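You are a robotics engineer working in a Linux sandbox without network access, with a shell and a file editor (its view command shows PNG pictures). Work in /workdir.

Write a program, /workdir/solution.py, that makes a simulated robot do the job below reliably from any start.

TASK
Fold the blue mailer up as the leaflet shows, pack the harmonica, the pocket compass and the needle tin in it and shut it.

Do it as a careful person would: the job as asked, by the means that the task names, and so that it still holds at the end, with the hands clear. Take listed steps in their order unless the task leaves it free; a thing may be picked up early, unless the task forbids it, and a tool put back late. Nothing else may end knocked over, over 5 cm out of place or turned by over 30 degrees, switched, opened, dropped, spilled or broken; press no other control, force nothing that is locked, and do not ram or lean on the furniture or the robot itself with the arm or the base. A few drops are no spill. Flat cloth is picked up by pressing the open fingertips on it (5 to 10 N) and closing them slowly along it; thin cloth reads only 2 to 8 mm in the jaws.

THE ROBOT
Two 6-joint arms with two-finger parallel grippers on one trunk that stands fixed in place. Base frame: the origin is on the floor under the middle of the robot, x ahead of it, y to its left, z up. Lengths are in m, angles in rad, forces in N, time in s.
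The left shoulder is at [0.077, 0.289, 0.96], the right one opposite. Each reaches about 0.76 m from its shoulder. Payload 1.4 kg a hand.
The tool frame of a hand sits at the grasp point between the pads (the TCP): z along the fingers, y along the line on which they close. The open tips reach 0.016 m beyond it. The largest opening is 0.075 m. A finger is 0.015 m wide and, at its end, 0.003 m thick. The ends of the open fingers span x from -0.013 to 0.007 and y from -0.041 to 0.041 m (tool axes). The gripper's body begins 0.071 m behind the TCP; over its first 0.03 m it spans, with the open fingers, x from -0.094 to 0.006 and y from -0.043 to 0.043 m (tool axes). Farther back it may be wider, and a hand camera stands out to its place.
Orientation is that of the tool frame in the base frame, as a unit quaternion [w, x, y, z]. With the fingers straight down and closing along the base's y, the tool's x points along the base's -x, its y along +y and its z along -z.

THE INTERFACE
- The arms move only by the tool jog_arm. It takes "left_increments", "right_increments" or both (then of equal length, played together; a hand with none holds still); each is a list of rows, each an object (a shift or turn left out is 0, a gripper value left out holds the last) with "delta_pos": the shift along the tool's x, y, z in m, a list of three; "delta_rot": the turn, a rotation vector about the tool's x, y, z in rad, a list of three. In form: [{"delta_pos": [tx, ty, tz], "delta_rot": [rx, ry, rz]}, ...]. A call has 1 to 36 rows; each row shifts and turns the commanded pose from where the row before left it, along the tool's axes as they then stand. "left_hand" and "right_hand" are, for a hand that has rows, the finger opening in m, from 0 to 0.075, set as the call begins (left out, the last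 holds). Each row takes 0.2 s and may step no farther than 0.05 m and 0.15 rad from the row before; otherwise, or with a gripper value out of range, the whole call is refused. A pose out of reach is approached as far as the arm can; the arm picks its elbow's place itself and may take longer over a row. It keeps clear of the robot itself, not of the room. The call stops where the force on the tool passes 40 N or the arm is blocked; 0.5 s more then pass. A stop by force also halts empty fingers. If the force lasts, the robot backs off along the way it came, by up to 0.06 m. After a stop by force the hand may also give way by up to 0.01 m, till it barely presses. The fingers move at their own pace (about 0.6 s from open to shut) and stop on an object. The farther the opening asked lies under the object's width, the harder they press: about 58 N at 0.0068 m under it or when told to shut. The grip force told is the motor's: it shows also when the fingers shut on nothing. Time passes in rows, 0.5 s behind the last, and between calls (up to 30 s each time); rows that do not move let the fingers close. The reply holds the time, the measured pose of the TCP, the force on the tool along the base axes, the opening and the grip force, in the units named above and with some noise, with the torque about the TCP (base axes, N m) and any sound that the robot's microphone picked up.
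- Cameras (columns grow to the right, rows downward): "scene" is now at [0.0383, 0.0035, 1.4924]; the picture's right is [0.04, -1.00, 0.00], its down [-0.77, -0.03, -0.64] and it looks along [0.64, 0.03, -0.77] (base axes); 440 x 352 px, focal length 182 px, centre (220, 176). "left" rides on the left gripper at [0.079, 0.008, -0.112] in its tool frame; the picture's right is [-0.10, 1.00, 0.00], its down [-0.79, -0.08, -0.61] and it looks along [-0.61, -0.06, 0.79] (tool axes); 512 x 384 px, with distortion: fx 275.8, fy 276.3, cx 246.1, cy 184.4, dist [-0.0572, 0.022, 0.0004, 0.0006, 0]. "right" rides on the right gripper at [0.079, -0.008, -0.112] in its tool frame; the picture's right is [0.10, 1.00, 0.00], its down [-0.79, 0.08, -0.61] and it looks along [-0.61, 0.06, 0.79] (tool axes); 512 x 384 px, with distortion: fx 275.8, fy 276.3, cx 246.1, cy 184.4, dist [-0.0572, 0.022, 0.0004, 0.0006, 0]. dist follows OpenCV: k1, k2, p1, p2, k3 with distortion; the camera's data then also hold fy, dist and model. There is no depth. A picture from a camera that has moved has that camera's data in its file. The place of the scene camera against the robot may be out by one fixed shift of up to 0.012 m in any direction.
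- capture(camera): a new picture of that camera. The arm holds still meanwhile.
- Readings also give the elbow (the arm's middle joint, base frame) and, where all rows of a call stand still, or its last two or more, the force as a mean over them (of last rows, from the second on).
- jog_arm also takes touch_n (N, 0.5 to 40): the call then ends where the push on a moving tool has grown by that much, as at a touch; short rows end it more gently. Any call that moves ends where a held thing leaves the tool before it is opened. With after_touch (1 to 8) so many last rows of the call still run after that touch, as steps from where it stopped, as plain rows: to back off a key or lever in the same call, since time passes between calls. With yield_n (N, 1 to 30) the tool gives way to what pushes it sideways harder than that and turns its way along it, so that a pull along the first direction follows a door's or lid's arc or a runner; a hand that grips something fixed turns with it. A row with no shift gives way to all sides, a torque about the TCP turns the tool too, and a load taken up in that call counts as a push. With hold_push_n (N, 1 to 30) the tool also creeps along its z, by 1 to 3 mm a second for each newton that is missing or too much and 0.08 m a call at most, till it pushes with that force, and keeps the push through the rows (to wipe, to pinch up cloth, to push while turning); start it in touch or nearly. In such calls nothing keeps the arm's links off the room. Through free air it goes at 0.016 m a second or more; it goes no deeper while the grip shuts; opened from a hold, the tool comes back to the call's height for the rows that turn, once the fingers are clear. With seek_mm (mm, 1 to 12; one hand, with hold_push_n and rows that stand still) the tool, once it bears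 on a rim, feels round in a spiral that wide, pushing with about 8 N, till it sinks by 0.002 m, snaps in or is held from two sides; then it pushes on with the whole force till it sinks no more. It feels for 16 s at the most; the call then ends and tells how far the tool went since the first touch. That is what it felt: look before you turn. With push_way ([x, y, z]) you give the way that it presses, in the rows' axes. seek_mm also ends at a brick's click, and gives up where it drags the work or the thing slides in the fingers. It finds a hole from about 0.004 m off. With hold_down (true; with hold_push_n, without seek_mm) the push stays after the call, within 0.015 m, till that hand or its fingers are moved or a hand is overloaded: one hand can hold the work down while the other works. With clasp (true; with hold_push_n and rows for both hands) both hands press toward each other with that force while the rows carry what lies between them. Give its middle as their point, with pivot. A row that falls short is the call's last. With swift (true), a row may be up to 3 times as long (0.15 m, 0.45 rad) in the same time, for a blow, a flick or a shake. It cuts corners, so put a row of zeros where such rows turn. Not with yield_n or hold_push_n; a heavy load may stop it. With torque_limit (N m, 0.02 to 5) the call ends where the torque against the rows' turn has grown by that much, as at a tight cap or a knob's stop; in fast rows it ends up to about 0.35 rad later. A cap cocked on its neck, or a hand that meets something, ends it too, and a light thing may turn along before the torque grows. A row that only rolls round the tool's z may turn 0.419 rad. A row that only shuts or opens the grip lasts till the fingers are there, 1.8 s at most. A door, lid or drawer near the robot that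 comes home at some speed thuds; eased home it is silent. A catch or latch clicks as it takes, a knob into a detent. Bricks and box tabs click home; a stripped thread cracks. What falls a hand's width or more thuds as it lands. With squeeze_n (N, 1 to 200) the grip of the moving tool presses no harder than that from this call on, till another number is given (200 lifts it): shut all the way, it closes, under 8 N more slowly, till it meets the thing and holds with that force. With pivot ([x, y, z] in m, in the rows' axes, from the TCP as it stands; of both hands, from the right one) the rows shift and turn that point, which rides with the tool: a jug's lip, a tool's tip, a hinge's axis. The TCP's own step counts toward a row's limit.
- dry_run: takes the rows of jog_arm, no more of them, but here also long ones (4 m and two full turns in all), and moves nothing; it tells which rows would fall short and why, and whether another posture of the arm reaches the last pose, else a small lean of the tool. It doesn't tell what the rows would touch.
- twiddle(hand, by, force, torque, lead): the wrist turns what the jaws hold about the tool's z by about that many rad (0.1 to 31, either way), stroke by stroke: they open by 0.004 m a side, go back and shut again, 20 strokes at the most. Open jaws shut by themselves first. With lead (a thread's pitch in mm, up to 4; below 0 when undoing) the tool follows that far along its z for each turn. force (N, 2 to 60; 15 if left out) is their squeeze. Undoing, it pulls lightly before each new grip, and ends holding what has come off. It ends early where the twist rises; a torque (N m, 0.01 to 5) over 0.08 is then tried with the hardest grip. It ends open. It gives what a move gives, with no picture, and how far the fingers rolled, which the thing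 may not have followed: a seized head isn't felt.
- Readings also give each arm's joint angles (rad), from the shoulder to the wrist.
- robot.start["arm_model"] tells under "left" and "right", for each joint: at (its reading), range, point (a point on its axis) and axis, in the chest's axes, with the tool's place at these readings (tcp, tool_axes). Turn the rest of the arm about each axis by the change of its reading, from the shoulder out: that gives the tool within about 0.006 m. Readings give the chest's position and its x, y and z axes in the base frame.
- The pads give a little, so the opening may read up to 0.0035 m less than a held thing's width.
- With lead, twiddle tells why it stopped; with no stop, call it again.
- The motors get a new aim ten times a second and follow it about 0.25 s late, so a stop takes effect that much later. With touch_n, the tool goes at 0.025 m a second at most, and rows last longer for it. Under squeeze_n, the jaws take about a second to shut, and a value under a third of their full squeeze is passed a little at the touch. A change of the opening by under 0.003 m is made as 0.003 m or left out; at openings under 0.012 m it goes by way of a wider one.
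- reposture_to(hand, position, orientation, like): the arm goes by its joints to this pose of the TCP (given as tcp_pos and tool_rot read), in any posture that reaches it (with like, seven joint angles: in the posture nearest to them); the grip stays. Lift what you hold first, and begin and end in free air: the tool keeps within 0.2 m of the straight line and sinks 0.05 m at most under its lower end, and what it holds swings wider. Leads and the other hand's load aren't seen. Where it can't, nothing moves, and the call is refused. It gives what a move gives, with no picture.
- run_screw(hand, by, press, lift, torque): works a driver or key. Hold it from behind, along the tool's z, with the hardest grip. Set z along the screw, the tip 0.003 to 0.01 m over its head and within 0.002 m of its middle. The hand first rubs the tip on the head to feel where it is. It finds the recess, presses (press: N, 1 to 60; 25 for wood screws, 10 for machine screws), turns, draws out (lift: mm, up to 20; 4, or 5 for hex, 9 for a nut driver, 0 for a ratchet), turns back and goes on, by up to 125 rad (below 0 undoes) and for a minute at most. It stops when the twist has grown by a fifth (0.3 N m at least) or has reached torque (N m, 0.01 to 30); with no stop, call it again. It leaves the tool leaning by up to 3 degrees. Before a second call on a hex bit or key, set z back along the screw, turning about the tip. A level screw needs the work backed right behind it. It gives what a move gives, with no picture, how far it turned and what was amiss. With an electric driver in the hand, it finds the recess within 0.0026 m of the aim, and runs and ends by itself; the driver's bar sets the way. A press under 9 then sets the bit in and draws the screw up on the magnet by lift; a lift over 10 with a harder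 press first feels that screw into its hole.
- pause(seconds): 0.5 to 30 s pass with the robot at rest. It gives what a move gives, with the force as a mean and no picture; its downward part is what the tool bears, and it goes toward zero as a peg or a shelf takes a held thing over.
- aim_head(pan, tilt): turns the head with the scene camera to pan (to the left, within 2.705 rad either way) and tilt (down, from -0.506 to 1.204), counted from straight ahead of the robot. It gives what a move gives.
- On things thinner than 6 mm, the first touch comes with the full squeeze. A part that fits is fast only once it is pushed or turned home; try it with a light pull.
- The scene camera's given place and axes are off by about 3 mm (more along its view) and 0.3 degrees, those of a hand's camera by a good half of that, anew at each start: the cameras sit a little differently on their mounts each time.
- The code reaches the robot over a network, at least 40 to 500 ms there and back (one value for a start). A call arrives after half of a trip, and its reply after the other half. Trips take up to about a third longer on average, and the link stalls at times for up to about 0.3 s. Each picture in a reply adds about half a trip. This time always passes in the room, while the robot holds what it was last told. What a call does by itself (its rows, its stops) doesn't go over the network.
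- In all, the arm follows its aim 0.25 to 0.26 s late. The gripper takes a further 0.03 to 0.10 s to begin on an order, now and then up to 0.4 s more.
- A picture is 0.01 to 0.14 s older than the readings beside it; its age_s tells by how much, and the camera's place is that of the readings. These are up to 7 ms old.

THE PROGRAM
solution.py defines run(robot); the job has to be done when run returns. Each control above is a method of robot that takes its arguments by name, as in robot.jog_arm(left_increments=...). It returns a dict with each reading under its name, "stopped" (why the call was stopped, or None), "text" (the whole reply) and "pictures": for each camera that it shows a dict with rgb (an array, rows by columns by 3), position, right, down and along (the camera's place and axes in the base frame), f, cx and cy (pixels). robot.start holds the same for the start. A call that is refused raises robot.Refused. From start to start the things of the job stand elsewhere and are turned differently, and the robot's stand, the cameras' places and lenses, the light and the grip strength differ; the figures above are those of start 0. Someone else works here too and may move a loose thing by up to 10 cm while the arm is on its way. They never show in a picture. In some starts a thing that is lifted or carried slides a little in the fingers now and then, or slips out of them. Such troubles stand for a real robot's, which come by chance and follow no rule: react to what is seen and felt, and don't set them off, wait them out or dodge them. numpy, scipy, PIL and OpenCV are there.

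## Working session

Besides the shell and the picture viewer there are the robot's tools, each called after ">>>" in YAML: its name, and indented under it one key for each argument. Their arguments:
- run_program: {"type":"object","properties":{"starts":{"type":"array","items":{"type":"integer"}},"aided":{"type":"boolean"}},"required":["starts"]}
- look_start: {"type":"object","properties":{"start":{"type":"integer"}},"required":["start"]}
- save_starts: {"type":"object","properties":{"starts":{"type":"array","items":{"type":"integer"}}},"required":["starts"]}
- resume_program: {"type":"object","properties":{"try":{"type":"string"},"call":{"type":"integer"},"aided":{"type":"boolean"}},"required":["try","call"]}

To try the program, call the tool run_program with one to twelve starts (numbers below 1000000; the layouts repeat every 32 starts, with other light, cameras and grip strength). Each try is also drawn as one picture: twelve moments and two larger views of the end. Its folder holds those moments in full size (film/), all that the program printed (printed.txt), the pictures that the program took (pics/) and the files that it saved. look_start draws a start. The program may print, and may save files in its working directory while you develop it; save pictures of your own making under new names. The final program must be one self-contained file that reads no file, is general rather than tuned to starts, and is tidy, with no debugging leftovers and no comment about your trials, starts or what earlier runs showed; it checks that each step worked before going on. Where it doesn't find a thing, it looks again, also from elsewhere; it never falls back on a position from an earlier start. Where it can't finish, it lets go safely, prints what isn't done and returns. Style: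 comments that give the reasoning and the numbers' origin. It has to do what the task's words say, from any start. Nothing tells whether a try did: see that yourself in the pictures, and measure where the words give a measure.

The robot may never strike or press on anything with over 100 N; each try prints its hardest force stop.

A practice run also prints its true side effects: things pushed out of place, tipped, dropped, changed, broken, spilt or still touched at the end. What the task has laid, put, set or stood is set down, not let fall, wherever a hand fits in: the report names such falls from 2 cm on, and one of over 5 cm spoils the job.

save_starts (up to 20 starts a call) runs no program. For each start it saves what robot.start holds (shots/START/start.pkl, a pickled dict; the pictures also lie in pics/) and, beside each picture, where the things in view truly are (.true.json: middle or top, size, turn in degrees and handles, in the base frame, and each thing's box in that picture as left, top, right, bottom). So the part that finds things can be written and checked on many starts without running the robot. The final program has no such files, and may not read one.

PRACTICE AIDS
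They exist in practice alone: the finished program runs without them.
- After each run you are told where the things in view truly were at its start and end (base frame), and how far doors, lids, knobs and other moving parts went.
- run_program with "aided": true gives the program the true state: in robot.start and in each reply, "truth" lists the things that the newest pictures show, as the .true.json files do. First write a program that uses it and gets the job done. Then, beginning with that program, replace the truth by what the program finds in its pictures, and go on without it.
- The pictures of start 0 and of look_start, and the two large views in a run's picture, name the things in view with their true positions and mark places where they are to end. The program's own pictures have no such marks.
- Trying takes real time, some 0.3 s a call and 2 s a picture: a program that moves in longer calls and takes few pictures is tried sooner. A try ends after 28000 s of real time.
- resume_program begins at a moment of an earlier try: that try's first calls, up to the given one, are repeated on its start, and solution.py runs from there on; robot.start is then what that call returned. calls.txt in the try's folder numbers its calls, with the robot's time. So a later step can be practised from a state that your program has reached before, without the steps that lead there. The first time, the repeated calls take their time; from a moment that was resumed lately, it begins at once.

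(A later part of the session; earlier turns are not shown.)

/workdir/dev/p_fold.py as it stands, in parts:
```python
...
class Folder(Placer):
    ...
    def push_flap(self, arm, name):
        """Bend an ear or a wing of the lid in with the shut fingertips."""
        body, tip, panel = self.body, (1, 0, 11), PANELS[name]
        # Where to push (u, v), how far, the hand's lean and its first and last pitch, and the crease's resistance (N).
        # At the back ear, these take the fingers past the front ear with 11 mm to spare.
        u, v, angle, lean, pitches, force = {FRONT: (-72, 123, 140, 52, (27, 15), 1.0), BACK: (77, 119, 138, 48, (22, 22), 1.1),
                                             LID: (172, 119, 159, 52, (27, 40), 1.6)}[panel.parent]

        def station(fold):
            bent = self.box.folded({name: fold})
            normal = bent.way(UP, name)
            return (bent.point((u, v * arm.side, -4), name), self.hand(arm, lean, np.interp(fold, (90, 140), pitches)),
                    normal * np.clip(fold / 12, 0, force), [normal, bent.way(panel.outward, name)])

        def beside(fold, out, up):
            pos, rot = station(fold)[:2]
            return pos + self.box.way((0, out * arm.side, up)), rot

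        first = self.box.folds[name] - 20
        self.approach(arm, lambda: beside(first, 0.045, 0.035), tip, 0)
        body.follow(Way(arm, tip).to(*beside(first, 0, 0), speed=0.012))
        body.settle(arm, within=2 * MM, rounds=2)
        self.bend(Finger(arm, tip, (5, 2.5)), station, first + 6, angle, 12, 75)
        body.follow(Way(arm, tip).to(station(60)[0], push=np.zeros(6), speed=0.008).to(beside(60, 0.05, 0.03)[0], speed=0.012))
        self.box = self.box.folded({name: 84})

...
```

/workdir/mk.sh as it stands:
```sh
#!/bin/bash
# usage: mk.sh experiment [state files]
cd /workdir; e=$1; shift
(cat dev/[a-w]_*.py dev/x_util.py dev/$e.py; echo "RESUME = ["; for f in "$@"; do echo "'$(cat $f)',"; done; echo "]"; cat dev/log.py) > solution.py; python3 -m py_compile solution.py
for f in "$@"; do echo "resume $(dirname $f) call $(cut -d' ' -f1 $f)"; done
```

```bash
cd /workdir && cut -c1-220 runs/081_start48/notes.txt | head -70
```

```text
654 M pinch<pinch_ear err 0 -1 0.4 (prior -0 -1 -0.5) fw=87(+4) bw=73 l=-8 tf=23 lfe=89(-5) lbe=85(+6) rfe=70(+14) rbe=83(+6) misfit 0.02
664    pinch left back ear left 2.2
672 M tilt_up<fold_side err -1 -1 0.3 (prior 1 1 -1.6) fw=87 bw=89 l=-8 tf=23 lfe=89(-5) lbe=88(+3) rfe=70(+14) rbe=83(+9) misfit 0.01
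705 M right_front<fold_side err -4 3 -0.7 (prior -6 2 -2.7) fw=81(+15) bw=89 l=-8 tf=23(+3) lfe=89(-3) lbe=88(+3) rfe=86 rbe=84(+9) row=40 misfit 0.02
716 M roll_in<fold_side err -4 3 -0.6 (prior -10 5 -3.7) fw=89 bw=89 l=-8 tf=23(+7) lfe=89(-3) lbe=86(+5) rfe=86 rbe=84(+12) row=40(-4) riw=1(+3) misfit 0.01
722 M roll_in<fold_side err -4 1 -0.4 (prior -4 3 -0.6) fw=89 bw=89 l=-8 tf=23(+8) lfe=89(-3) lbe=86(+5) rfe=86 rbe=84(+16) row=40(-5) rwt=1(+4) riw=1(+5) misfit 0.02
749    >> 922.1 stopped in row 3 (right hand): the held thing left the tool; the commanded pose is now the measured one
754   r {'rows': 3, 'opening': 0, 'squeeze_n': 200} bw=89.2 fw=88.2 riw=107.8 rwt=72.4 row=89.9 grip 39.4 gap 8.6 [ 31.7 -88.6  15.2] lean -0.1 F [ 1.  -0.   0.8]
756   r {'rows': 3, 'opening': 0, 'squeeze_n': 8} bw=89.2 fw=88.2 riw=107.7 rwt=72.4 row=89.9 grip 10.2 gap 9.0 [ 31.2 -87.4  15.2] lean -0.1 F [ 0.8 -0.3  0.5]
757    >> 930.9 heard: click
759   r {'rows': 1} bw=89.3 fw=88.2 riw=87.5 rwt=92.9 row=90.4 grip 10.6 gap 9.9 [ 32.8 -88.6  10.8] lean 3.7 F [-11.3  -3.8  24.4]
762   r {'rows': 3} bw=89.3 fw=88.2 riw=86.7 rwt=93.8 row=90.4 grip 10.8 gap 10.6 [ 29.9 -90.1   4.6] lean 4.9 F [-9.6 -4.9 29.1]
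764   r {'rows': 2, 'opening': 0.016, 'squeeze_n': 200} bw=89.3 fw=88.2 riw=84.3 rwt=95.0 row=89.9 grip 1.7 gap 15.7 [ 31.  -89.1   5.3] lean 5.7 F [-7.6 -1.5 28.1]
773 M check<fold_side err -1 1 0.1 (prior -7 0 -1.4) fw=89(-4) bw=90 l=-8 tf=23(+6) lfe=89(-3) lbe=84(+13) rfe=89(-5) rbe=90(+10) row=90 rwt=94(-4) riw=85(+5) misfit 0.02
773 == checkpoint right_side t None
780 M pinch<pinch_side err 0 -2 0.1 (prior -1 1 0.1) fw=89 bw=90 l=-8(+3) tf=22 lfe=89(+9) lbe=84(+6) llw=1(-3) rfe=89 rbe=90 row=90 rwt=94(-4) riw=85(+5) rlw=0(-3) misfit 0.03
789    pinch floor right 8.6
799 M tilt_up<fold_side err 3 -1 -0.3 (prior 13 6 -0.0) fw=89(+3) bw=90 l=-8 tf=22(+7) lfe=89(+9) lbe=84(+14) rfe=90 rbe=90 row=90 rwt=94(-4) riw=86(+4) rlw=0(-3) misfit 0.03
835 M roll_in<fold_side err -3 1 0.4 (prior 3 -2 0.7) fw=89(+6) bw=90 l=-8(+3) tf=22(+5) lfe=89(+9) lbe=85(+18) low=41 rfe=89 rbe=89 row=90 rwt=94(-4) riw=86(+4) rlw=0(-3) misfit 0.03
862    >> 1041.4 stopped in row 3 (left hand): the held thing left the tool; the commanded pose is now the measured one
867   r {'rows': 3, 'opening': 0, 'squeeze_n': 200} lwt=70.6 low=89.9 liw=109.5 bw=90.2 fw=88.8 grip 50.4 gap 8.6 [34.1 81.3 19.4] lean -1.2 F [ 0.3 -1.7 -0.6]
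869   r {'rows': 3, 'opening': 0, 'squeeze_n': 8} lwt=70.6 low=90.0 liw=109.5 bw=90.2 fw=88.8 grip 10.2 gap 9.3 [33.9 81.1 19.3] lean -1.2 F [ 1.1 -0.8 -0.6]
878 M check<fold_side err -1 -2 0.3 (prior -5 2 0.4) fw=89(+10) bw=90 l=-8(+5) tf=22 lfe=90(+8) lbe=90(+14) low=90 lwt=79(+13) liw=100(-10) rfe=89 rbe=89 row=90 rwt=93(-3) riw=86(+4) rlw=0(-4) misfit 0.02
878 878 trouble: the left side has not clicked home @ fold_side:2060
890 M  err 0 -1 0.2 (prior -1 -2 0.3) fw=89(+12) bw=90 l=-8 tf=22(+5) lfe=90(+8) lbe=90(+14) low=90 lwt=79(-18) liw=100(+40) rfe=89 rbe=89 row=90 rwt=93(-3) riw=86(+4) misfit 0.02
896 M pinch<pinch_side err -1 -3 0.1 (prior 0 -1 0.2) fw=89(+15) bw=90 l=-8 tf=22(+6) lfe=90(+3) lbe=90(+3) low=90 lwt=79(-23) liw=100(+34) rfe=89 rbe=89 row=90 rwt=93(-3) riw=86(+4) misfit 0.02
905    pinch floor right 8.6
915 M roll_in<fold_side err -3 2 0.3 (prior 1 -2 -0.0) fw=89(+15) bw=90 l=-8(+4) tf=22(+3) lfe=90(-4) lbe=90 low=90 lwt=80(-24) liw=100(+36) rfe=90 rbe=89 row=90 rwt=94(-4) riw=86(+4) misfit 0.02
924    >> 1112.5 heard: click
939   r {'rows': 3, 'opening': 0, 'squeeze_n': 200} lwt=81.3 low=89.7 liw=99.1 bw=90.1 fw=89.3 grip 50.0 gap 8.6 [30.7 83.5 20.3] lean -0.5 F [ 2.  -2.8  0.2]
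941   r {'rows': 3, 'opening': 0, 'squeeze_n': 8} lwt=81.3 low=89.7 liw=99.0 bw=90.1 fw=89.3 grip 10.8 gap 9.3 [30.7 83.6 20.4] lean -0.5 F [ 1.1 -1.1  0.8]
944   r {'rows': 1} lwt=92.5 low=90.4 liw=87.9 bw=90.1 fw=89.3 grip 8.8 gap 9.9 [36.3 83.7 15.6] lean 3.0 F [-7.3  1.3 19.2]
947   r {'rows': 3} lwt=93.2 low=90.4 liw=87.2 bw=90.1 fw=89.3 grip 10.8 gap 10.2 [34.4 85.  11.8] lean 3.9 F [-8.   2.9 27.9]
949   r {'rows': 2, 'opening': 0.016, 'squeeze_n': 200} lwt=94.9 low=89.6 liw=84.4 bw=90.1 fw=89.3 grip 0.7 gap 16.3 [35.5 83.6 13.2] lean 4.7 F [-6.  -0.3 26.1]
958 M check<fold_side err -1 -2 -0.1 (prior -6 2 0.3) fw=89(+14) bw=90 l=-8(+6) tf=22 lfe=89 lbe=90(-9) low=90 lwt=95(-3) liw=85(+5) rfe=89 rbe=89 row=90 rwt=94(-3) riw=86(+4) rlw=0(-3) misfit 0.02
```

```bash
cd /workdir && cp -r dev old/dev9 && sed -i 's/LID: (172, 119, 159, 52/LID: (172, 119, 162, 52/' dev/p_fold.py && ./mk.sh e1
```

```text
(no output)
```

>>> run_program:
  starts: [36,39,40,42,43,46,49,50,51,53,55,58]
  aided: true

```text
start 36: the program ran to its end; ended at 800 s after 602 calls; force stops 2, the hardest at 40 N; side effects: none; picture: runs/083_start36/film.png
truly, at the start (base frame, m): blue mailer middle [0.323, -0.031, 0.741], turned -105.0 degrees; harmonica middle [0.415, -0.311, 0.748], turned -53.0 degrees; blue mailer inside top [0.326, -0.032, 0.743], turned -105.0 degrees; pocket compass middle [0.562, -0.34, 0.748], turned -72.0 degrees; needle tin middle [0.265, 0.284, 0.748], turned 21.0 degrees; blue mailer front wall middle [0.243, -0.009, 0.741], turned to 0.0 degrees (shut 90.0, open 0.0); blue mailer left front ear middle [0.273, 0.095, 0.741], turned to -0.0 degrees (shut 90.0, open 0.0); blue mailer left outer wall middle [0.355, 0.085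, 0.741], turned to -0.0 degrees (shut 90.0, open 0.0); blue mailer left wall top middle [0.364, 0.118, 0.741], turned to -0.0 degrees (shut 90.0, open 0.0); blue mailer right back ear middle [0.372, -0.156, 0.741], turned to 0.0 degrees (shut 90.0, open 0.0); blue mailer right wall top middle [0.281, -0.18, 0.741], turned to -0.0 degrees (shut 90.0, open 0.0); blue mailer right inner wall middle [0.272, -0.213, 0.741], turned to -0.0 degrees (shut 90.0, open 0.0); blue mailer right outer wall middle [0.291, -0.147, 0.741], turned to -0.0 degrees (shut 90.0, open 0.0); blue mailer left inner wall middle [0.373, 0.151, 0.741], turned to -0.0 degrees (shut 90.0, open 0.0); blue mailer right front ear middle [0.215, -0.113, 0.741], turned to -0.0 degrees (shut 90.0, open 0.0); blue mailer left back ear middle [0.43, 0.051, 0.741], turned to 0.0 degrees (shut 90.0, open 0.0)
truly, at the end (base frame, m): blue mailer middle [0.418, -0.047, 0.741], turned -90.0 degrees; harmonica middle [0.419, -0.466, 0.748], turned -27.0 degrees; blue mailer inside top [0.422, -0.047, 0.743], turned -90.0 degrees; pocket compass middle [0.562, -0.34, 0.748], turned -72.0 degrees; needle tin middle [0.265, 0.284, 0.748], turned 21.0 degrees; blue mailer right front ear middle [0.356, -0.151, 0.772], turned to -27.2 degrees (shut 90.0, open 0.0); blue mailer right inner wall middle [0.416, -0.235, 0.743], turned to 1.2 degrees (shut 90.0, open 0.0); blue mailer right lid wing middle [0.485, -0.147, 0.853], turned to 0.9 degrees (shut 90.0, open 0.0); blue mailer right wall top middle [0.417, -0.201, 0.742], turned to 1.2 degrees (shut 90.0, open 0.0); blue mailer right outer wall middle [0.417, -0.167, 0.742], turned to 0.2 degrees (shut 90.0, open 0.0); blue mailer right back ear middle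 [0.469, -0.154, 0.772], turned to 5.1 degrees (shut 90.0, open 0.0); blue mailer left inner wall middle [0.42, 0.142, 0.742], turned to -0.0 degrees (shut 90.0, open 0.0); blue mailer tuck flap middle [0.497, -0.047, 0.929], turned to 18.1 degrees (shut 90.0, open 0.0); blue mailer left wall top middle [0.419, 0.108, 0.742], turned to -0.0 degrees (shut 90.0, open 0.0); blue mailer left front ear middle [0.358, 0.059, 0.772], turned to -26.9 degrees (shut 90.0, open 0.0); blue mailer front wall middle [0.367, -0.046, 0.773], turned to 90.9 degrees (shut 90.0, open 0.0)
truly, parts that move: blue mailer front wall turns from 90 (shut) to 0 (open) degrees: 0 at the start, 0 to 153.1 on the way, 90.9 at the end; blue mailer left front ear turns from 90 (shut) to 0 (open) degrees: -0 at the start, -52 to 0.1 on the way, -26.9 at the end; blue mailer left outer wall turns from 90 (shut) to 0 (open) degrees: -0 at the start, -0 to 1.6 on the way, 0.6 at the end; blue mailer left wall top turns from 90 (shut) to 0 (open) degrees: -0 at the start, -0 to -0 on the way, -0 at the end; blue mailer right back ear turns from 90 (shut) to 0 (open) degrees: 0 at the start, -35.4 to 22.6 on the way, 5.1 at the end; blue mailer right wall top turns from 90 (shut) to 0 (open) degrees: -0 at the start, -0.1 to 3.1 on the way, 1.2 at the end; blue mailer right inner wall turns from 90 (shut) to 0 (open) degrees: -0 at the start, -0 to 1.3 on the way, 1.2 at the end; blue mailer right outer wall turns from 90 (shut) to 0 (open) degrees: -0 at the start, -5 to 0.2 on the way, 0.2 at the end
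440 trouble: an arm could not follow its path @ send:347<follow:374<pinch:1612<pinch_front:1630<fold_ears:2033
463 trouble: an arm could not follow its path @ send:347<follow:374<rest:392<rest:2258<settle:413<close_on:1618<pinch:1613<pinch_front:1630<fold_ears:
483 trouble: an arm could not follow its path @ send:347<follow:374<pinch:1612<pinch_front:1630<fold_ears:2033
593 trouble: the right back ear stands at 8 degrees only @ check:1985<fold_ears:2039
TROUBLE the right back ear stands at 8 degrees only @ insist:2160<steps:2218

start 39: the program ran to its end; ended at 1075 s after 898 calls; force stops 0; side effects: none; picture: runs/083_start39/film.png
truly, at the start (base frame, m): blue mailer middle [0.348, -0.014, 0.741], turned -104.0 degrees; harmonica middle [0.426, -0.325, 0.748], turned 121.0 degrees; blue mailer inside top [0.352, -0.015, 0.743], turned -104.0 degrees; pocket compass middle [0.546, -0.238, 0.748], turned -8.0 degrees; needle tin middle [0.523, 0.148, 0.748], turned 46.0 degrees; blue mailer right inner wall middle [0.302, -0.197, 0.741], turned to -0.0 degrees (shut 90.0, open 0.0); blue mailer right wall top middle [0.31, -0.165, 0.741], turned to -0.0 degrees (shut 90.0, open 0.0); blue mailer right outer wall middle [0.319, -0.131, 0.741], turned to -0.0 degrees (shut 90.0, open 0.0); blue mailer right back ear middle [0.401, -0.139, 0.741], turned to 0.0 degrees (shut 90.0, open 0.0); blue mailer left front ear middle [0.296, 0.11, 0.741], turned to -0.0 degrees (shut 90.0, open 0.0); blue mailer right front ear middle [0.243, -0.098, 0.741], turned to -0.0 degrees (shut 90.0, open 0.0); blue mailer front wall middle [0.268, 0.006, 0.741], turned to 0.0 degrees (shut 90.0, open 0.0); blue mailer right lid wing middle [0.483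, -0.152, 0.741], turned to 0.0 degrees (shut 90.0, open 0.0); blue mailer left outer wall middle [0.378, 0.102, 0.741], turned to -0.0 degrees (shut 90.0, open 0.0); blue mailer left wall top middle [0.387, 0.136, 0.741], turned to -0.0 degrees (shut 90.0, open 0.0); blue mailer back wall middle [0.429, -0.035, 0.741], turned to -0.0 degrees (shut 90.0, open 0.0)
truly, at the end (base frame, m): blue mailer middle [0.514, -0.078, 0.741], turned -55.0 degrees; harmonica middle [0.344, -0.458, 0.748], turned 152.0 degrees; blue mailer inside top [0.517, -0.076, 0.743], turned -55.0 degrees; pocket compass middle [0.56, -0.295, 0.748], turned -45.0 degrees; needle tin middle [0.579, 0.228, 0.748], turned -8.0 degrees; blue mailer front wall middle [0.47, -0.109, 0.773], turned to 86.9 degrees (shut 90.0, open 0.0); blue mailer right front ear middle [0.538, -0.168, 0.773], turned to 84.0 degrees (shut 90.0, open 0.0); blue mailer left inner wall middle [0.406, 0.077, 0.742], turned to 0.6 degrees (shut 90.0, open 0.0); copper shield can middle [0.355, -0.62, 0.773], turned -90.0 degrees; blue mailer left lid wing middle [0.517, 0.045, 0.852], turned to 1.2 degrees (shut 90.0, open 0.0); blue mailer left wall top middle [0.426, 0.049, 0.742], turned to 0.8 degrees (shut 90.0, open 0.0); blue mailer left front ear middle [0.44, -0.025, 0.773], turned to 87.4 degrees (shut 90.0, open 0.0); blue mailer right outer wall middle [0.582, -0.177, 0.742], turned to 0.8 degrees (shut 90.0, open 0.0); blue mailer right inner wall middle [0.618, -0.229, 0.762], turned to 0.3 degrees (shut 90.0, open 0.0); silvered amplifier tube middle [0.477, -0.632, 0.79], turned -90.0 degrees; blue mailer right wall top middle [0.602, -0.205, 0.744], turned to 29.6 degrees (shut 90.0, open 0.0)
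truly, parts that move: blue mailer right inner wall turns from 90 (shut) to 0 (open) degrees: -0 at the start, -0.6 to 13.3 on the way, 0.3 at the end; blue mailer right wall top turns from 90 (shut) to 0 (open) degrees: -0 at the start, -0.3 to 59.4 on the way, 29.6 at the end; blue mailer right outer wall turns from 90 (shut) to 0 (open) degrees: -0 at the start, -2.2 to 3 on the way, 0.8 at the end; blue mailer right back ear turns from 90 (shut) to 0 (open) degrees: 0 at the start, -25.1 to 19.2 on the way, 5.2 at the end; blue mailer left front ear turns from 90 (shut) to 0 (open) degrees: -0 at the start, -26.5 to 146.6 on the way, 87.4 at the end; blue mailer right front ear turns from 90 (shut) to 0 (open) degrees: -0 at the start, -26.5 to 141.8 on the way, 84 at the end; blue mailer front wall turns from 90 (shut) to 0 (open) degrees: 0 at the start, 0 to 146 on the way, 86.9 at the end; blue mailer right lid wing turns from 90 (shut) to 0 (open) degrees: 0 at the start, 0 to 6.9 on the way, 0.3 at the end
756 trouble: the right side has not come up @ roll_in:1864<fold_side:2056
840 trouble: the right hand cannot reach [ 0.6 -0.2  0.8] (8 mm) @ posture:233<travel:1082<approach:1574<roll_in:1861<fold_side:2056
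867 trouble: the left hand has missed the left back ear @ close_on:1623<pinch:1613<pinch_ear:1648<fold_side:2050
893 trouble: the right hand cannot reach [ 0.6 -0.3  0.8] (120 mm) @ posture:233<travel:1082<approach:1574<tilt_up:1713<fold_side:2053
TROUBLE the right hand cannot reach [ 0.6 -0.3  0.8] (120 mm) @ insist:2160<steps:2218

start 40: the program ran to its end; ended at 1312 s after 931 calls; force stops 0; side effects: none; picture: runs/083_start40/film.png
truly, at the start (base frame, m): blue mailer middle [0.359, 0.073, 0.741], turned -116.0 degrees; harmonica middle [0.427, -0.227, 0.748], turned 0.0 degrees; blue mailer inside top [0.363, 0.071, 0.743], turned -116.0 degrees; pocket compass middle [0.369, -0.34, 0.748], turned 133.0 degrees; needle tin middle [0.305, 0.317, 0.748], turned -153.0 degrees; blue mailer left front ear middle [0.334, 0.206, 0.741], turned to -0.0 degrees (shut 90.0, open 0.0); blue mailer right inner wall middle [0.276, -0.096, 0.741], turned to -0.0 degrees (shut 90.0, open 0.0); blue mailer left outer wall middle [0.412, 0.181, 0.741], turned to -0.0 degrees (shut 90.0, open 0.0); blue mailer right wall top middle [0.291, -0.066, 0.741], turned to -0.0 degrees (shut 90.0, open 0.0); blue mailer left wall top middle [0.428, 0.212, 0.741], turned to -0.0 degrees (shut 90.0, open 0.0); blue mailer right outer wall middle [0.306, -0.035, 0.741], turned to -0.0 degrees (shut 90.0, open 0.0); blue mailer front wall middle [0.285, 0.11, 0.741], turned to 0.0 degrees (shut 90.0, open 0.0); blue mailer right back ear middle [0.385, -0.059, 0.741], turned to 0.0 degrees (shut 90.0, open 0.0); blue mailer left inner wall middle [0.443, 0.242, 0.741], turned to -0.0 degrees (shut 90.0, open 0.0); blue mailer left back ear middle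 [0.48, 0.133, 0.741], turned to 0.0 degrees (shut 90.0, open 0.0); blue mailer right front ear middle [0.239, 0.013, 0.741], turned to -0.0 degrees (shut 90.0, open 0.0)
truly, at the end (base frame, m): blue mailer middle [0.498, -0.004, 0.741], turned -47.0 degrees; harmonica middle [0.453, -0.379, 0.748], turned -12.0 degrees; blue mailer inside top [0.501, -0.001, 0.743], turned -47.0 degrees; pocket compass middle [0.348, -0.388, 0.748], turned 123.0 degrees; needle tin middle [0.305, 0.317, 0.748], turned -153.0 degrees; copper shield can middle [0.355, -0.52, 0.773], turned -90.0 degrees; blue mailer left lid wing middle [0.48, 0.117, 0.852], turned to 1.0 degrees (shut 90.0, open 0.0); blue mailer left inner wall middle [0.368, 0.133, 0.742], turned to 0.6 degrees (shut 90.0, open 0.0); silvered amplifier tube middle [0.477, -0.532, 0.79], turned -90.0 degrees; blue mailer left wall top middle [0.391, 0.109, 0.742], turned to 0.8 degrees (shut 90.0, open 0.0); silvered amplifier tube middle [0.543, -0.499, 0.79], turned -90.0 degrees; copper shield can middle [0.355, -0.61, 0.773], turned -90.0 degrees; blue mailer left back ear middle [0.459, 0.085, 0.773], turned to 74.5 degrees (shut 90.0, open 0.0); blue mailer left outer wall middle [0.415, 0.084, 0.742], turned to 0.0 degrees (shut 90.0, open 0.0); amber detector tube middle [0.477, -0.598, 0.79], turned -90.0 degrees; blue mailer left front ear middle [0.414, 0.037, 0.774], turned to 84.2 degrees (shut 90.0, open 0.0)
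truly, parts that move: blue mailer left front ear turns from 90 (shut) to 0 (open) degrees: -0 at the start, -27.9 to 145.4 on the way, 84.2 at the end; blue mailer right inner wall turns from 90 (shut) to 0 (open) degrees: -0 at the start, -0.9 to 13 on the way, 0.6 at the end; blue mailer left outer wall turns from 90 (shut) to 0 (open) degrees: -0 at the start, -0 to 4.3 on the way, 0 at the end; blue mailer right wall top turns from 90 (shut) to 0 (open) degrees: -0 at the start, -0 to 105.3 on the way, 52.2 at the end; blue mailer left wall top turns from 90 (shut) to 0 (open) degrees: -0 at the start, -0 to 1.1 on the way, 0.8 at the end; blue mailer right outer wall turns from 90 (shut) to 0 (open) degrees: -0 at the start, -0 to 10.5 on the way, 0.7 at the end; blue mailer front wall turns from 90 (shut) to 0 (open) degrees: 0 at the start, 0 to 146.8 on the way, 83 at the end; blue mailer right back ear turns from 90 (shut) to 0 (open) degrees: 0 at the start, -28.3 to 125.5 on the way, 74 at the end
805 trouble: the right outer wall stands at 1 degrees only @ check:1985<fold_side:2058
871 trouble: an arm could not follow its path @ send:347<follow:374<travel:1111<approach:1574<right_front:1837<fold_side:2055
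899 trouble: the right hand cannot reach [ 0.6 -0.2  0.8] (102 mm) @ posture:233<travel:1082<approach:1574<tilt_up:1713<fold_side:2053
925 trouble: the right hand cannot reach [ 0.7 -0.2  0.8] (126 mm) @ posture:233<travel:1082<approach:1574<tilt_up:1713<fold_side:2053
TROUBLE the right hand cannot reach [ 0.7 -0.2  0.8] (126 mm) @ insist:2160<steps:2218

start 42: the program ran to its end; ended at 1200 s after 884 calls; force stops 0; side effects: none; picture: runs/083_start42/film.png
truly, at the start (base frame, m): blue mailer middle [0.415, 0.092, 0.741], turned -70.0 degrees; harmonica middle [0.272, -0.144, 0.748], turned -65.0 degrees; blue mailer inside top [0.419, 0.093, 0.743], turned -70.0 degrees; pocket compass middle [0.431, -0.195, 0.748], turned -89.0 degrees; needle tin middle [0.492, 0.34, 0.748], turned -174.0 degrees; blue mailer left outer wall middle [0.374, 0.205, 0.741], turned to -0.0 degrees (shut 90.0, open 0.0); blue mailer left wall top middle [0.362, 0.237, 0.741], turned to -0.0 degrees (shut 90.0, open 0.0); blue mailer left inner wall middle [0.351, 0.269, 0.741], turned to -0.0 degrees (shut 90.0, open 0.0); blue mailer left front ear middle [0.301, 0.165, 0.741], turned to -0.0 degrees (shut 90.0, open 0.0); blue mailer left back ear middle [0.455, 0.221, 0.741], turned to 0.0 degrees (shut 90.0, open 0.0); blue mailer front wall middle [0.337, 0.064, 0.741], turned to 0.0 degrees (shut 90.0, open 0.0); blue mailer right front ear middle [0.375, -0.037, 0.741], turned to -0.0 degrees (shut 90.0, open 0.0); blue mailer back wall middle [0.493, 0.12, 0.741], turned to -0.0 degrees (shut 90.0, open 0.0); blue mailer left lid wing middle [0.535, 0.242, 0.741], turned to 0.0 degrees (shut 90.0, open 0.0); blue mailer right wall top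 middle [0.467, -0.054, 0.741], turned to -0.0 degrees (shut 90.0, open 0.0); blue mailer right inner wall middle [0.479, -0.086, 0.741], turned to -0.0 degrees (shut 90.0, open 0.0)
truly, at the end (base frame, m): blue mailer middle [0.485, -0.01, 0.742], turned -45.0 degrees; harmonica middle [0.348, -0.39, 0.748], turned 163.0 degrees; blue mailer inside top [0.488, -0.007, 0.743], turned -45.0 degrees; pocket compass middle [0.578, -0.245, 0.748], turned -54.0 degrees; needle tin middle [0.58, 0.339, 0.748], turned -176.0 degrees; copper shield can middle [0.355, -0.52, 0.773], turned -90.0 degrees; blue mailer left lid wing middle [0.463, 0.11, 0.853], turned to 0.7 degrees (shut 90.0, open 0.0); blue mailer left inner wall middle [0.351, 0.124, 0.742], turned to 0.7 degrees (shut 90.0, open 0.0); silvered amplifier tube middle [0.477, -0.532, 0.79], turned -90.0 degrees; blue mailer left wall top middle [0.375, 0.1, 0.742], turned to 0.8 degrees (shut 90.0, open 0.0); copper shield can middle [0.355, -0.61, 0.773], turned -90.0 degrees; silvered amplifier tube middle [0.543, -0.499, 0.79], turned -90.0 degrees; blue mailer left back ear middle [0.444, 0.078, 0.774], turned to 73.4 degrees (shut 90.0, open 0.0); blue mailer left outer wall middle [0.4, 0.075, 0.742], turned to -0.0 degrees (shut 90.0, open 0.0); amber detector tube middle [0.477, -0.598, 0.79], turned -90.0 degrees; blue mailer front wall middle [0.448, -0.047, 0.773], turned to 86.7 degrees (shut 90.0, open 0.0)
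truly, parts that move: blue mailer left outer wall turns from 90 (shut) to 0 (open) degrees: -0 at the start, -0 to 3 on the way, -0 at the end; blue mailer left wall top turns from 90 (shut) to 0 (open) degrees: -0 at the start, -0.1 to 1.1 on the way, 0.8 at the end; blue mailer left inner wall turns from 90 (shut) to 0 (open) degrees: -0 at the start, -0 to 0.9 on the way, 0.7 at the end; blue mailer left front ear turns from 90 (shut) to 0 (open) degrees: -0 at the start, -24.5 to 146.8 on the way, 80.1 at the end; blue mailer left back ear turns from 90 (shut) to 0 (open) degrees: 0 at the start, -29.6 to 124 on the way, 73.4 at the end; blue mailer front wall turns from 90 (shut) to 0 (open) degrees: 0 at the start, 0 to 145.3 on the way, 86.7 at the end; blue mailer right front ear turns from 90 (shut) to 0 (open) degrees: -0 at the start, -24.5 to 143.2 on the way, 69.8 at the end; blue mailer back wall turns from 90 (shut) to 0 (open) degrees: -0 at the start, -0 to 147.5 on the way, 84.1 at the end
709 trouble: the right side has not come up @ roll_in:1864<fold_side:2056
824 trouble: stopped in row 2 (right hand): the arm was blocked; the commanded pose is now the measured one @ follow:383<steer:1123<roll_in:1868<fold_
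854 trouble: the right hand cannot reach [ 0.6 -0.2  0.8] (73 mm) @ posture:233<travel:1082<approach:1574<tilt_up:1713<fold_side:2053
879 trouble: the right hand cannot reach [ 0.6 -0.2  0.8] (119 mm) @ posture:233<travel:1082<approach:1574<tilt_up:1713<fold_side:2053
TROUBLE the right hand cannot reach [ 0.6 -0.2  0.8] (119 mm) @ insist:2160<steps:2218

start 43: the program ran to its end; ended at 1165 s after 913 calls; force stops 0; side effects: none; picture: runs/083_start43/film.png
truly, at the start (base frame, m): blue mailer middle [0.398, 0.012, 0.741], turned -60.0 degrees; harmonica middle [0.365, -0.355, 0.748], turned 167.0 degrees; blue mailer inside top [0.402, 0.014, 0.743], turned -60.0 degrees; pocket compass middle [0.509, -0.278, 0.748], turned 79.0 degrees; needle tin middle [0.494, 0.296, 0.748], turned -158.0 degrees; copper shield can middle [0.355, -0.62, 0.773], turned -90.0 degrees; copper shield can middle [0.355, -0.71, 0.773], turned -90.0 degrees; blue mailer left front ear middle [0.273, 0.063, 0.741], turned to -0.0 degrees (shut 90.0, open 0.0); silvered amplifier tube middle [0.477, -0.632, 0.79], turned -90.0 degrees; blue mailer left outer wall middle [0.337, 0.115, 0.741], turned to -0.0 degrees (shut 90.0, open 0.0); blue mailer left wall top middle [0.32, 0.145, 0.741], turned to -0.0 degrees (shut 90.0, open 0.0); blue mailer left inner wall middle [0.302, 0.175, 0.741], turned to -0.0 degrees (shut 90.0, open 0.0); amber detector tube middle [0.477, -0.698, 0.79], turned -90.0 degrees; blue mailer front wall middle [0.327, -0.03, 0.741], turned to 0.0 degrees (shut 90.0, open 0.0); blue mailer left back ear middle [0.414, 0.146, 0.741], turned to 0.0 degrees (shut 90.0, open 0.0); silvered amplifier tube middle [0.543, -0.599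, 0.79], turned -90.0 degrees
truly, at the end (base frame, m): blue mailer middle [0.493, -0.115, 0.746], turned -59.0 degrees; harmonica middle [0.331, -0.458, 0.748], turned 151.0 degrees; blue mailer inside top [0.496, -0.113, 0.748], turned -59.0 degrees; pocket compass middle [0.557, -0.311, 0.748], turned 58.0 degrees; needle tin middle [0.58, 0.294, 0.748], turned 179.0 degrees; blue mailer front wall middle [0.449, -0.141, 0.781], turned to 86.3 degrees (shut 90.0, open 0.0); blue mailer right front ear middle [0.515, -0.209, 0.781], turned to 70.1 degrees (shut 90.0, open 0.0); copper shield can middle [0.355, -0.62, 0.773], turned -90.0 degrees; blue mailer left front ear middle [0.422, -0.054, 0.779], turned to 81.8 degrees (shut 90.0, open 0.0); blue mailer right outer wall middle [0.555, -0.217, 0.749], turned to 2.7 degrees (shut 90.0, open 0.0); blue mailer right wall top middle [0.573, -0.247, 0.752], turned to 2.0 degrees (shut 90.0, open 0.0); blue mailer right inner wall middle [0.591, -0.276, 0.756], turned to 1.9 degrees (shut 90.0, open 0.0); blue mailer right back ear middle [0.571, -0.175, 0.777], turned to 71.2 degrees (shut 90.0, open 0.0); blue mailer left inner wall middle [0.395, 0.047, 0.745], turned to -0.0 degrees (shut 90.0, open 0.0); blue mailer right lid wing middle [0.609, -0.16, 0.854], turned to -0.1 degrees (shut 90.0, open 0.0); blue mailer tuck flap middle [0.568, -0.066, 0.928], turned to 20.3 degrees (shut 90.0, open 0.0)
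truly, parts that move: blue mailer left front ear turns from 90 (shut) to 0 (open) degrees: -0 at the start, -30.9 to 146.3 on the way, 81.8 at the end; blue mailer left outer wall turns from 90 (shut) to 0 (open) degrees: -0 at the start, -0 to 1.5 on the way, 0.8 at the end; blue mailer left wall top turns from 90 (shut) to 0 (open) degrees: -0 at the start, -0.1 to 0.2 on the way, 0.1 at the end; blue mailer left inner wall turns from 90 (shut) to 0 (open) degrees: -0 at the start, -0.1 to -0 on the way, -0 at the end; blue mailer front wall turns from 90 (shut) to 0 (open) degrees: 0 at the start, 0 to 147.7 on the way, 86.3 at the end; blue mailer left back ear turns from 90 (shut) to 0 (open) degrees: 0 at the start, -27.3 to 119.6 on the way, 70.8 at the end; blue mailer right front ear turns from 90 (shut) to 0 (open) degrees: -0 at the start, -30.9 to 146.1 on the way, 70.1 at the end; blue mailer left lid wing turns from 90 (shut) to 0 (open) degrees: 0 at the start, 0 to 5.2 on the way, 0.9 at the end
559 trouble: the right back ear stands at 22 degrees only @ check:1985<fold_ears:2039
756 trouble: the left hand has missed the left back ear @ close_on:1623<pinch:1613<pinch_ear:1648<fold_side:2050
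851 trouble: the right side has not come up @ roll_in:1864<fold_side:2056
881 trouble: the right hand cannot reach [ 0.6 -0.3  0.8] (86 mm) @ posture:233<travel:1082<approach:1574<tilt_up:1713<fold_side:2053
907 trouble: the right hand cannot reach [ 0.6 -0.3  0.8] (101 mm) @ posture:233<travel:1082<approach:1574<tilt_up:1713<fold_side:2053
TROUBLE the right hand cannot reach [ 0.6 -0.3  0.8] (101 mm) @ insist:2160<steps:2218

start 46: the program ran to its end; ended at 687 s after 561 calls; force stops 0; side effects: none; picture: runs/083_start46/film.png
truly, at the start (base frame, m): blue mailer middle [0.486, 0.125, 0.741], turned -118.0 degrees; harmonica middle [0.476, -0.245, 0.748], turned -156.0 degrees; blue mailer inside top [0.49, 0.123, 0.743], turned -118.0 degrees; pocket compass middle [0.612, -0.134, 0.748], turned 122.0 degrees; needle tin middle [0.476, 0.37, 0.748], turned -9.0 degrees; blue mailer front wall middle [0.413, 0.164, 0.741], turned to 0.0 degrees (shut 90.0, open 0.0); blue mailer left front ear middle [0.465, 0.258, 0.741], turned to -0.0 degrees (shut 90.0, open 0.0); blue mailer right front ear middle [0.364, 0.068, 0.741], turned to -0.0 degrees (shut 90.0, open 0.0); blue mailer right inner wall middle [0.397, -0.042, 0.741], turned to -0.0 degrees (shut 90.0, open 0.0); blue mailer right wall top middle [0.413, -0.012, 0.741], turned to -0.0 degrees (shut 90.0, open 0.0); blue mailer left outer wall middle [0.542, 0.231, 0.741], turned to -0.0 degrees (shut 90.0, open 0.0); blue mailer right outer wall middle [0.43, 0.019, 0.741], turned to -0.0 degrees (shut 90.0, open 0.0); blue mailer left wall top middle [0.559, 0.262, 0.741], turned to -0.0 degrees (shut 90.0, open 0.0); blue mailer left inner wall middle [0.575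, 0.292, 0.741], turned to -0.0 degrees (shut 90.0, open 0.0); blue mailer back wall middle [0.559, 0.086, 0.741], turned to -0.0 degrees (shut 90.0, open 0.0); blue mailer left back ear middle [0.609, 0.182, 0.741], turned to 0.0 degrees (shut 90.0, open 0.0)
truly, at the end (base frame, m): blue mailer middle [0.437, -0.034, 0.742], turned -1.0 degrees; harmonica middle [0.474, -0.424, 0.748], turned 163.0 degrees; blue mailer inside top [0.437, -0.03, 0.743], turned -1.0 degrees; pocket compass middle [0.599, -0.266, 0.748], turned 107.0 degrees; needle tin middle [0.47, 0.439, 0.748], turned 19.0 degrees; blue mailer tuck flap middle [0.439, 0.201, 0.76], turned to 40.8 degrees (shut 90.0, open 0.0); blue mailer left front ear middle [0.328, -0.112, 0.755], turned to 0.0 degrees (shut 90.0, open 0.0); blue mailer left lid wing middle [0.338, 0.131, 0.742], turned to 0.3 degrees (shut 90.0, open 0.0); blue mailer front wall middle [0.436, -0.114, 0.755], turned to 26.0 degrees (shut 90.0, open 0.0); blue mailer lid middle [0.438, 0.13, 0.742], turned to 0.0 degrees (shut 90.0, open 0.0); copper shield can middle [0.455, -0.57, 0.773], turned -90.0 degrees; blue mailer left back ear middle [0.33, 0.048, 0.742], turned to 0.2 degrees (shut 90.0, open 0.0); blue mailer left outer wall middle [0.317, -0.033, 0.742], turned to 0.0 degrees (shut 90.0, open 0.0); blue mailer left wall top middle [0.282, -0.033, 0.742], turned to 0.1 degrees (shut 90.0, open 0.0); blue mailer left inner wall middle [0.248, -0.032, 0.742], turned to -0.0 degrees (shut 90.0, open 0.0); blue mailer right front ear middle [0.543, -0.114, 0.755], turned to 0.0 degrees (shut 90.0, open 0.0)
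truly, parts that move: blue mailer front wall turns from 90 (shut) to 0 (open) degrees: 0 at the start, 0 to 52.4 on the way, 26 at the end; blue mailer left front ear turns from 90 (shut) to 0 (open) degrees: -0 at the start, -0 to 0.1 on the way, 0 at the end; blue mailer right front ear turns from 90 (shut) to 0 (open) degrees: -0 at the start, -0 to 0.1 on the way, 0 at the end; blue mailer right inner wall turns from 90 (shut) to 0 (open) degrees: -0 at the start, -0.1 to -0 on the way, -0.1 at the end; blue mailer right wall top turns from 90 (shut) to 0 (open) degrees: -0 at the start, -0 to 0.3 on the way, 0.1 at the end; blue mailer left outer wall turns from 90 (shut) to 0 (open) degrees: -0 at the start, -0.2 to 0.3 on the way, 0 at the end; blue mailer right outer wall turns from 90 (shut) to 0 (open) degrees: -0 at the start, -0 to 0.2 on the way, 0.1 at the end; blue mailer left wall top turns from 90 (shut) to 0 (open) degrees: -0 at the start, -0 to 0.2 on the way, 0.1 at the end
439 trouble: the left hand has missed the tuck flap @ close_on:1623<scoop:1759<raise_lid:1763<fold_back:2018
478 trouble: the left hand has missed the tuck flap @ close_on:1623<scoop:1759<raise_lid:1763<fold_back:2018
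515 trouble: the left hand has missed the tuck flap @ close_on:1623<scoop:1759<raise_lid:1763<fold_back:2018
552 trouble: the left hand has missed the tuck flap @ close_on:1623<scoop:1759<raise_lid:1763<fold_back:2018
TROUBLE the left hand has missed the tuck flap @ insist:2160<steps:2218

start 49: the program ran to its end; ended at 1141 s after 779 calls; force stops 0; side effects: none; picture: runs/083_start49/film.png
truly, at the start (base frame, m): blue mailer middle [0.385, 0.02, 0.741], turned -74.0 degrees; harmonica middle [0.52, -0.406, 0.748], turned -142.0 degrees; blue mailer inside top [0.389, 0.021, 0.743], turned -74.0 degrees; pocket compass middle [0.562, -0.167, 0.748], turned 180.0 degrees; needle tin middle [0.43, 0.261, 0.748], turned -25.0 degrees; blue mailer left front ear middle [0.278, 0.101, 0.741], turned to -0.0 degrees (shut 90.0, open 0.0); blue mailer right front ear middle [0.336, -0.106, 0.741], turned to -0.0 degrees (shut 90.0, open 0.0); blue mailer front wall middle [0.306, -0.003, 0.741], turned to 0.0 degrees (shut 90.0, open 0.0); blue mailer left outer wall middle [0.353, 0.135, 0.741], turned to -0.0 degrees (shut 90.0, open 0.0); blue mailer left wall top middle [0.344, 0.169, 0.741], turned to -0.0 degrees (shut 90.0, open 0.0); blue mailer right wall top middle [0.427, -0.129, 0.741], turned to -0.0 degrees (shut 90.0, open 0.0); blue mailer right outer wall middle [0.418, -0.096, 0.741], turned to -0.0 degrees (shut 90.0, open 0.0); blue mailer right inner wall middle [0.436, -0.162, 0.741], turned to -0.0 degrees (shut 90.0, open 0.0); blue mailer left inner wall middle [0.335, 0.202, 0.741], turned to -0.0 degrees (shut 90.0, open 0.0); blue mailer left back ear middle [0.435, 0.145, 0.741], turned to 0.0 degrees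 (shut 90.0, open 0.0); blue mailer back wall middle [0.465, 0.042, 0.741], turned to -0.0 degrees (shut 90.0, open 0.0)
truly, at the end (base frame, m): blue mailer middle [0.444, -0.075, 0.741], turned -56.0 degrees; harmonica middle [0.52, -0.406, 0.748], turned -142.0 degrees; blue mailer inside top [0.448, -0.073, 0.743], turned -56.0 degrees; pocket compass middle [0.573, -0.285, 0.748], turned 133.0 degrees; needle tin middle [0.582, 0.271, 0.748], turned -3.0 degrees; blue mailer right front ear middle [0.469, -0.164, 0.772], turned to 85.6 degrees (shut 90.0, open 0.0); blue mailer front wall middle [0.401, -0.105, 0.773], turned to 88.3 degrees (shut 90.0, open 0.0); copper shield can middle [0.405, -0.57, 0.773], turned -90.0 degrees; blue mailer left inner wall middle [0.338, 0.081, 0.742], turned to 0.6 degrees (shut 90.0, open 0.0); blue mailer left lid wing middle [0.447, 0.048, 0.852], turned to 1.2 degrees (shut 90.0, open 0.0); blue mailer right outer wall middle [0.512, -0.174, 0.742], turned to 0.1 degrees (shut 90.0, open 0.0); blue mailer right wall top middle [0.532, -0.203, 0.742], turned to 0.4 degrees (shut 90.0, open 0.0); blue mailer right lid wing middle [0.56, -0.118, 0.852], turned to 1.0 degrees (shut 90.0, open 0.0); blue mailer right inner wall middle [0.551, -0.231, 0.742], turned to -0.1 degrees (shut 90.0, open 0.0); blue mailer left wall top middle [0.357, 0.053, 0.742], turned to 0.7 degrees (shut 90.0, open 0.0); blue mailer right back ear middle [0.542, -0.137, 0.772], turned to 23.4 degrees (shut 90.0, open 0.0)
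truly, parts that move: blue mailer left front ear turns from 90 (shut) to 0 (open) degrees: -0 at the start, -31.7 to 144.6 on the way, 84.9 at the end; blue mailer right front ear turns from 90 (shut) to 0 (open) degrees: -0 at the start, -31.7 to 144.1 on the way, 85.6 at the end; blue mailer front wall turns from 90 (shut) to 0 (open) degrees: 0 at the start, 0 to 147.9 on the way, 88.3 at the end; blue mailer left outer wall turns from 90 (shut) to 0 (open) degrees: -0 at the start, -0 to 2.5 on the way, 0 at the end; blue mailer left wall top turns from 90 (shut) to 0 (open) degrees: -0 at the start, -0 to 0.9 on the way, 0.7 at the end; blue mailer right wall top turns from 90 (shut) to 0 (open) degrees: -0 at the start, -0 to 1 on the way, 0.4 at the end; blue mailer right outer wall turns from 90 (shut) to 0 (open) degrees: -0 at the start, -1.2 to 0.8 on the way, 0.1 at the end; blue mailer right inner wall turns from 90 (shut) to 0 (open) degrees: -0 at the start, -0.1 to -0 on the way, -0.1 at the end
696 trouble: the right side has not come up @ roll_in:1864<fold_side:2056
725 trouble: the right hand cannot reach [ 0.5 -0.3  0.8] (35 mm) @ posture:233<travel:1082<approach:1574<tilt_up:1713<fold_side:2053
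750 trouble: the right hand cannot reach [ 0.6 -0.3  0.8] (47 mm) @ posture:233<travel:1082<approach:1574<tilt_up:1713<fold_side:2053
774 trouble: the right hand cannot reach [ 0.6 -0.3  0.8] (63 mm) @ posture:233<travel:1082<approach:1574<tilt_up:1713<fold_side:2053
TROUBLE the right hand cannot reach [ 0.6 -0.3  0.8] (63 mm) @ insist:2160<steps:2218

start 50: the program ran to its end; ended at 1122 s after 1001 calls; force stops 0; side effects: none; picture: runs/083_start50/film.png
truly, at the start (base frame, m): blue mailer middle [0.459, 0.013, 0.741], turned -111.0 degrees; harmonica middle [0.429, -0.288, 0.748], turned 62.0 degrees; blue mailer inside top [0.463, 0.011, 0.743], turned -111.0 degrees; pocket compass middle [0.643, -0.358, 0.748], turned -127.0 degrees; needle tin middle [0.447, 0.347, 0.748], turned -131.0 degrees; blue mailer right inner wall middle [0.391, -0.164, 0.741], turned to -0.0 degrees (shut 90.0, open 0.0); blue mailer right wall top middle [0.403, -0.132, 0.741], turned to -0.0 degrees (shut 90.0, open 0.0); blue mailer front wall middle [0.382, 0.042, 0.741], turned to 0.0 degrees (shut 90.0, open 0.0); blue mailer right outer wall middle [0.416, -0.099, 0.741], turned to -0.0 degrees (shut 90.0, open 0.0); blue mailer left front ear middle [0.422, 0.142, 0.741], turned to -0.0 degrees (shut 90.0, open 0.0); blue mailer right front ear middle [0.344, -0.058, 0.741], turned to -0.0 degrees (shut 90.0, open 0.0); blue mailer right back ear middle [0.496, -0.117, 0.741], turned to 0.0 degrees (shut 90.0, open 0.0); blue mailer left outer wall middle [0.503, 0.124, 0.741], turned to -0.0 degrees (shut 90.0, open 0.0); blue mailer left wall top middle [0.515, 0.157, 0.741], turned to -0.0 degrees (shut 90.0, open 0.0); blue mailer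 left inner wall middle [0.528, 0.189, 0.741], turned to -0.0 degrees (shut 90.0, open 0.0); blue mailer right lid wing middle [0.576, -0.14, 0.741], turned to 0.0 degrees (shut 90.0, open 0.0)
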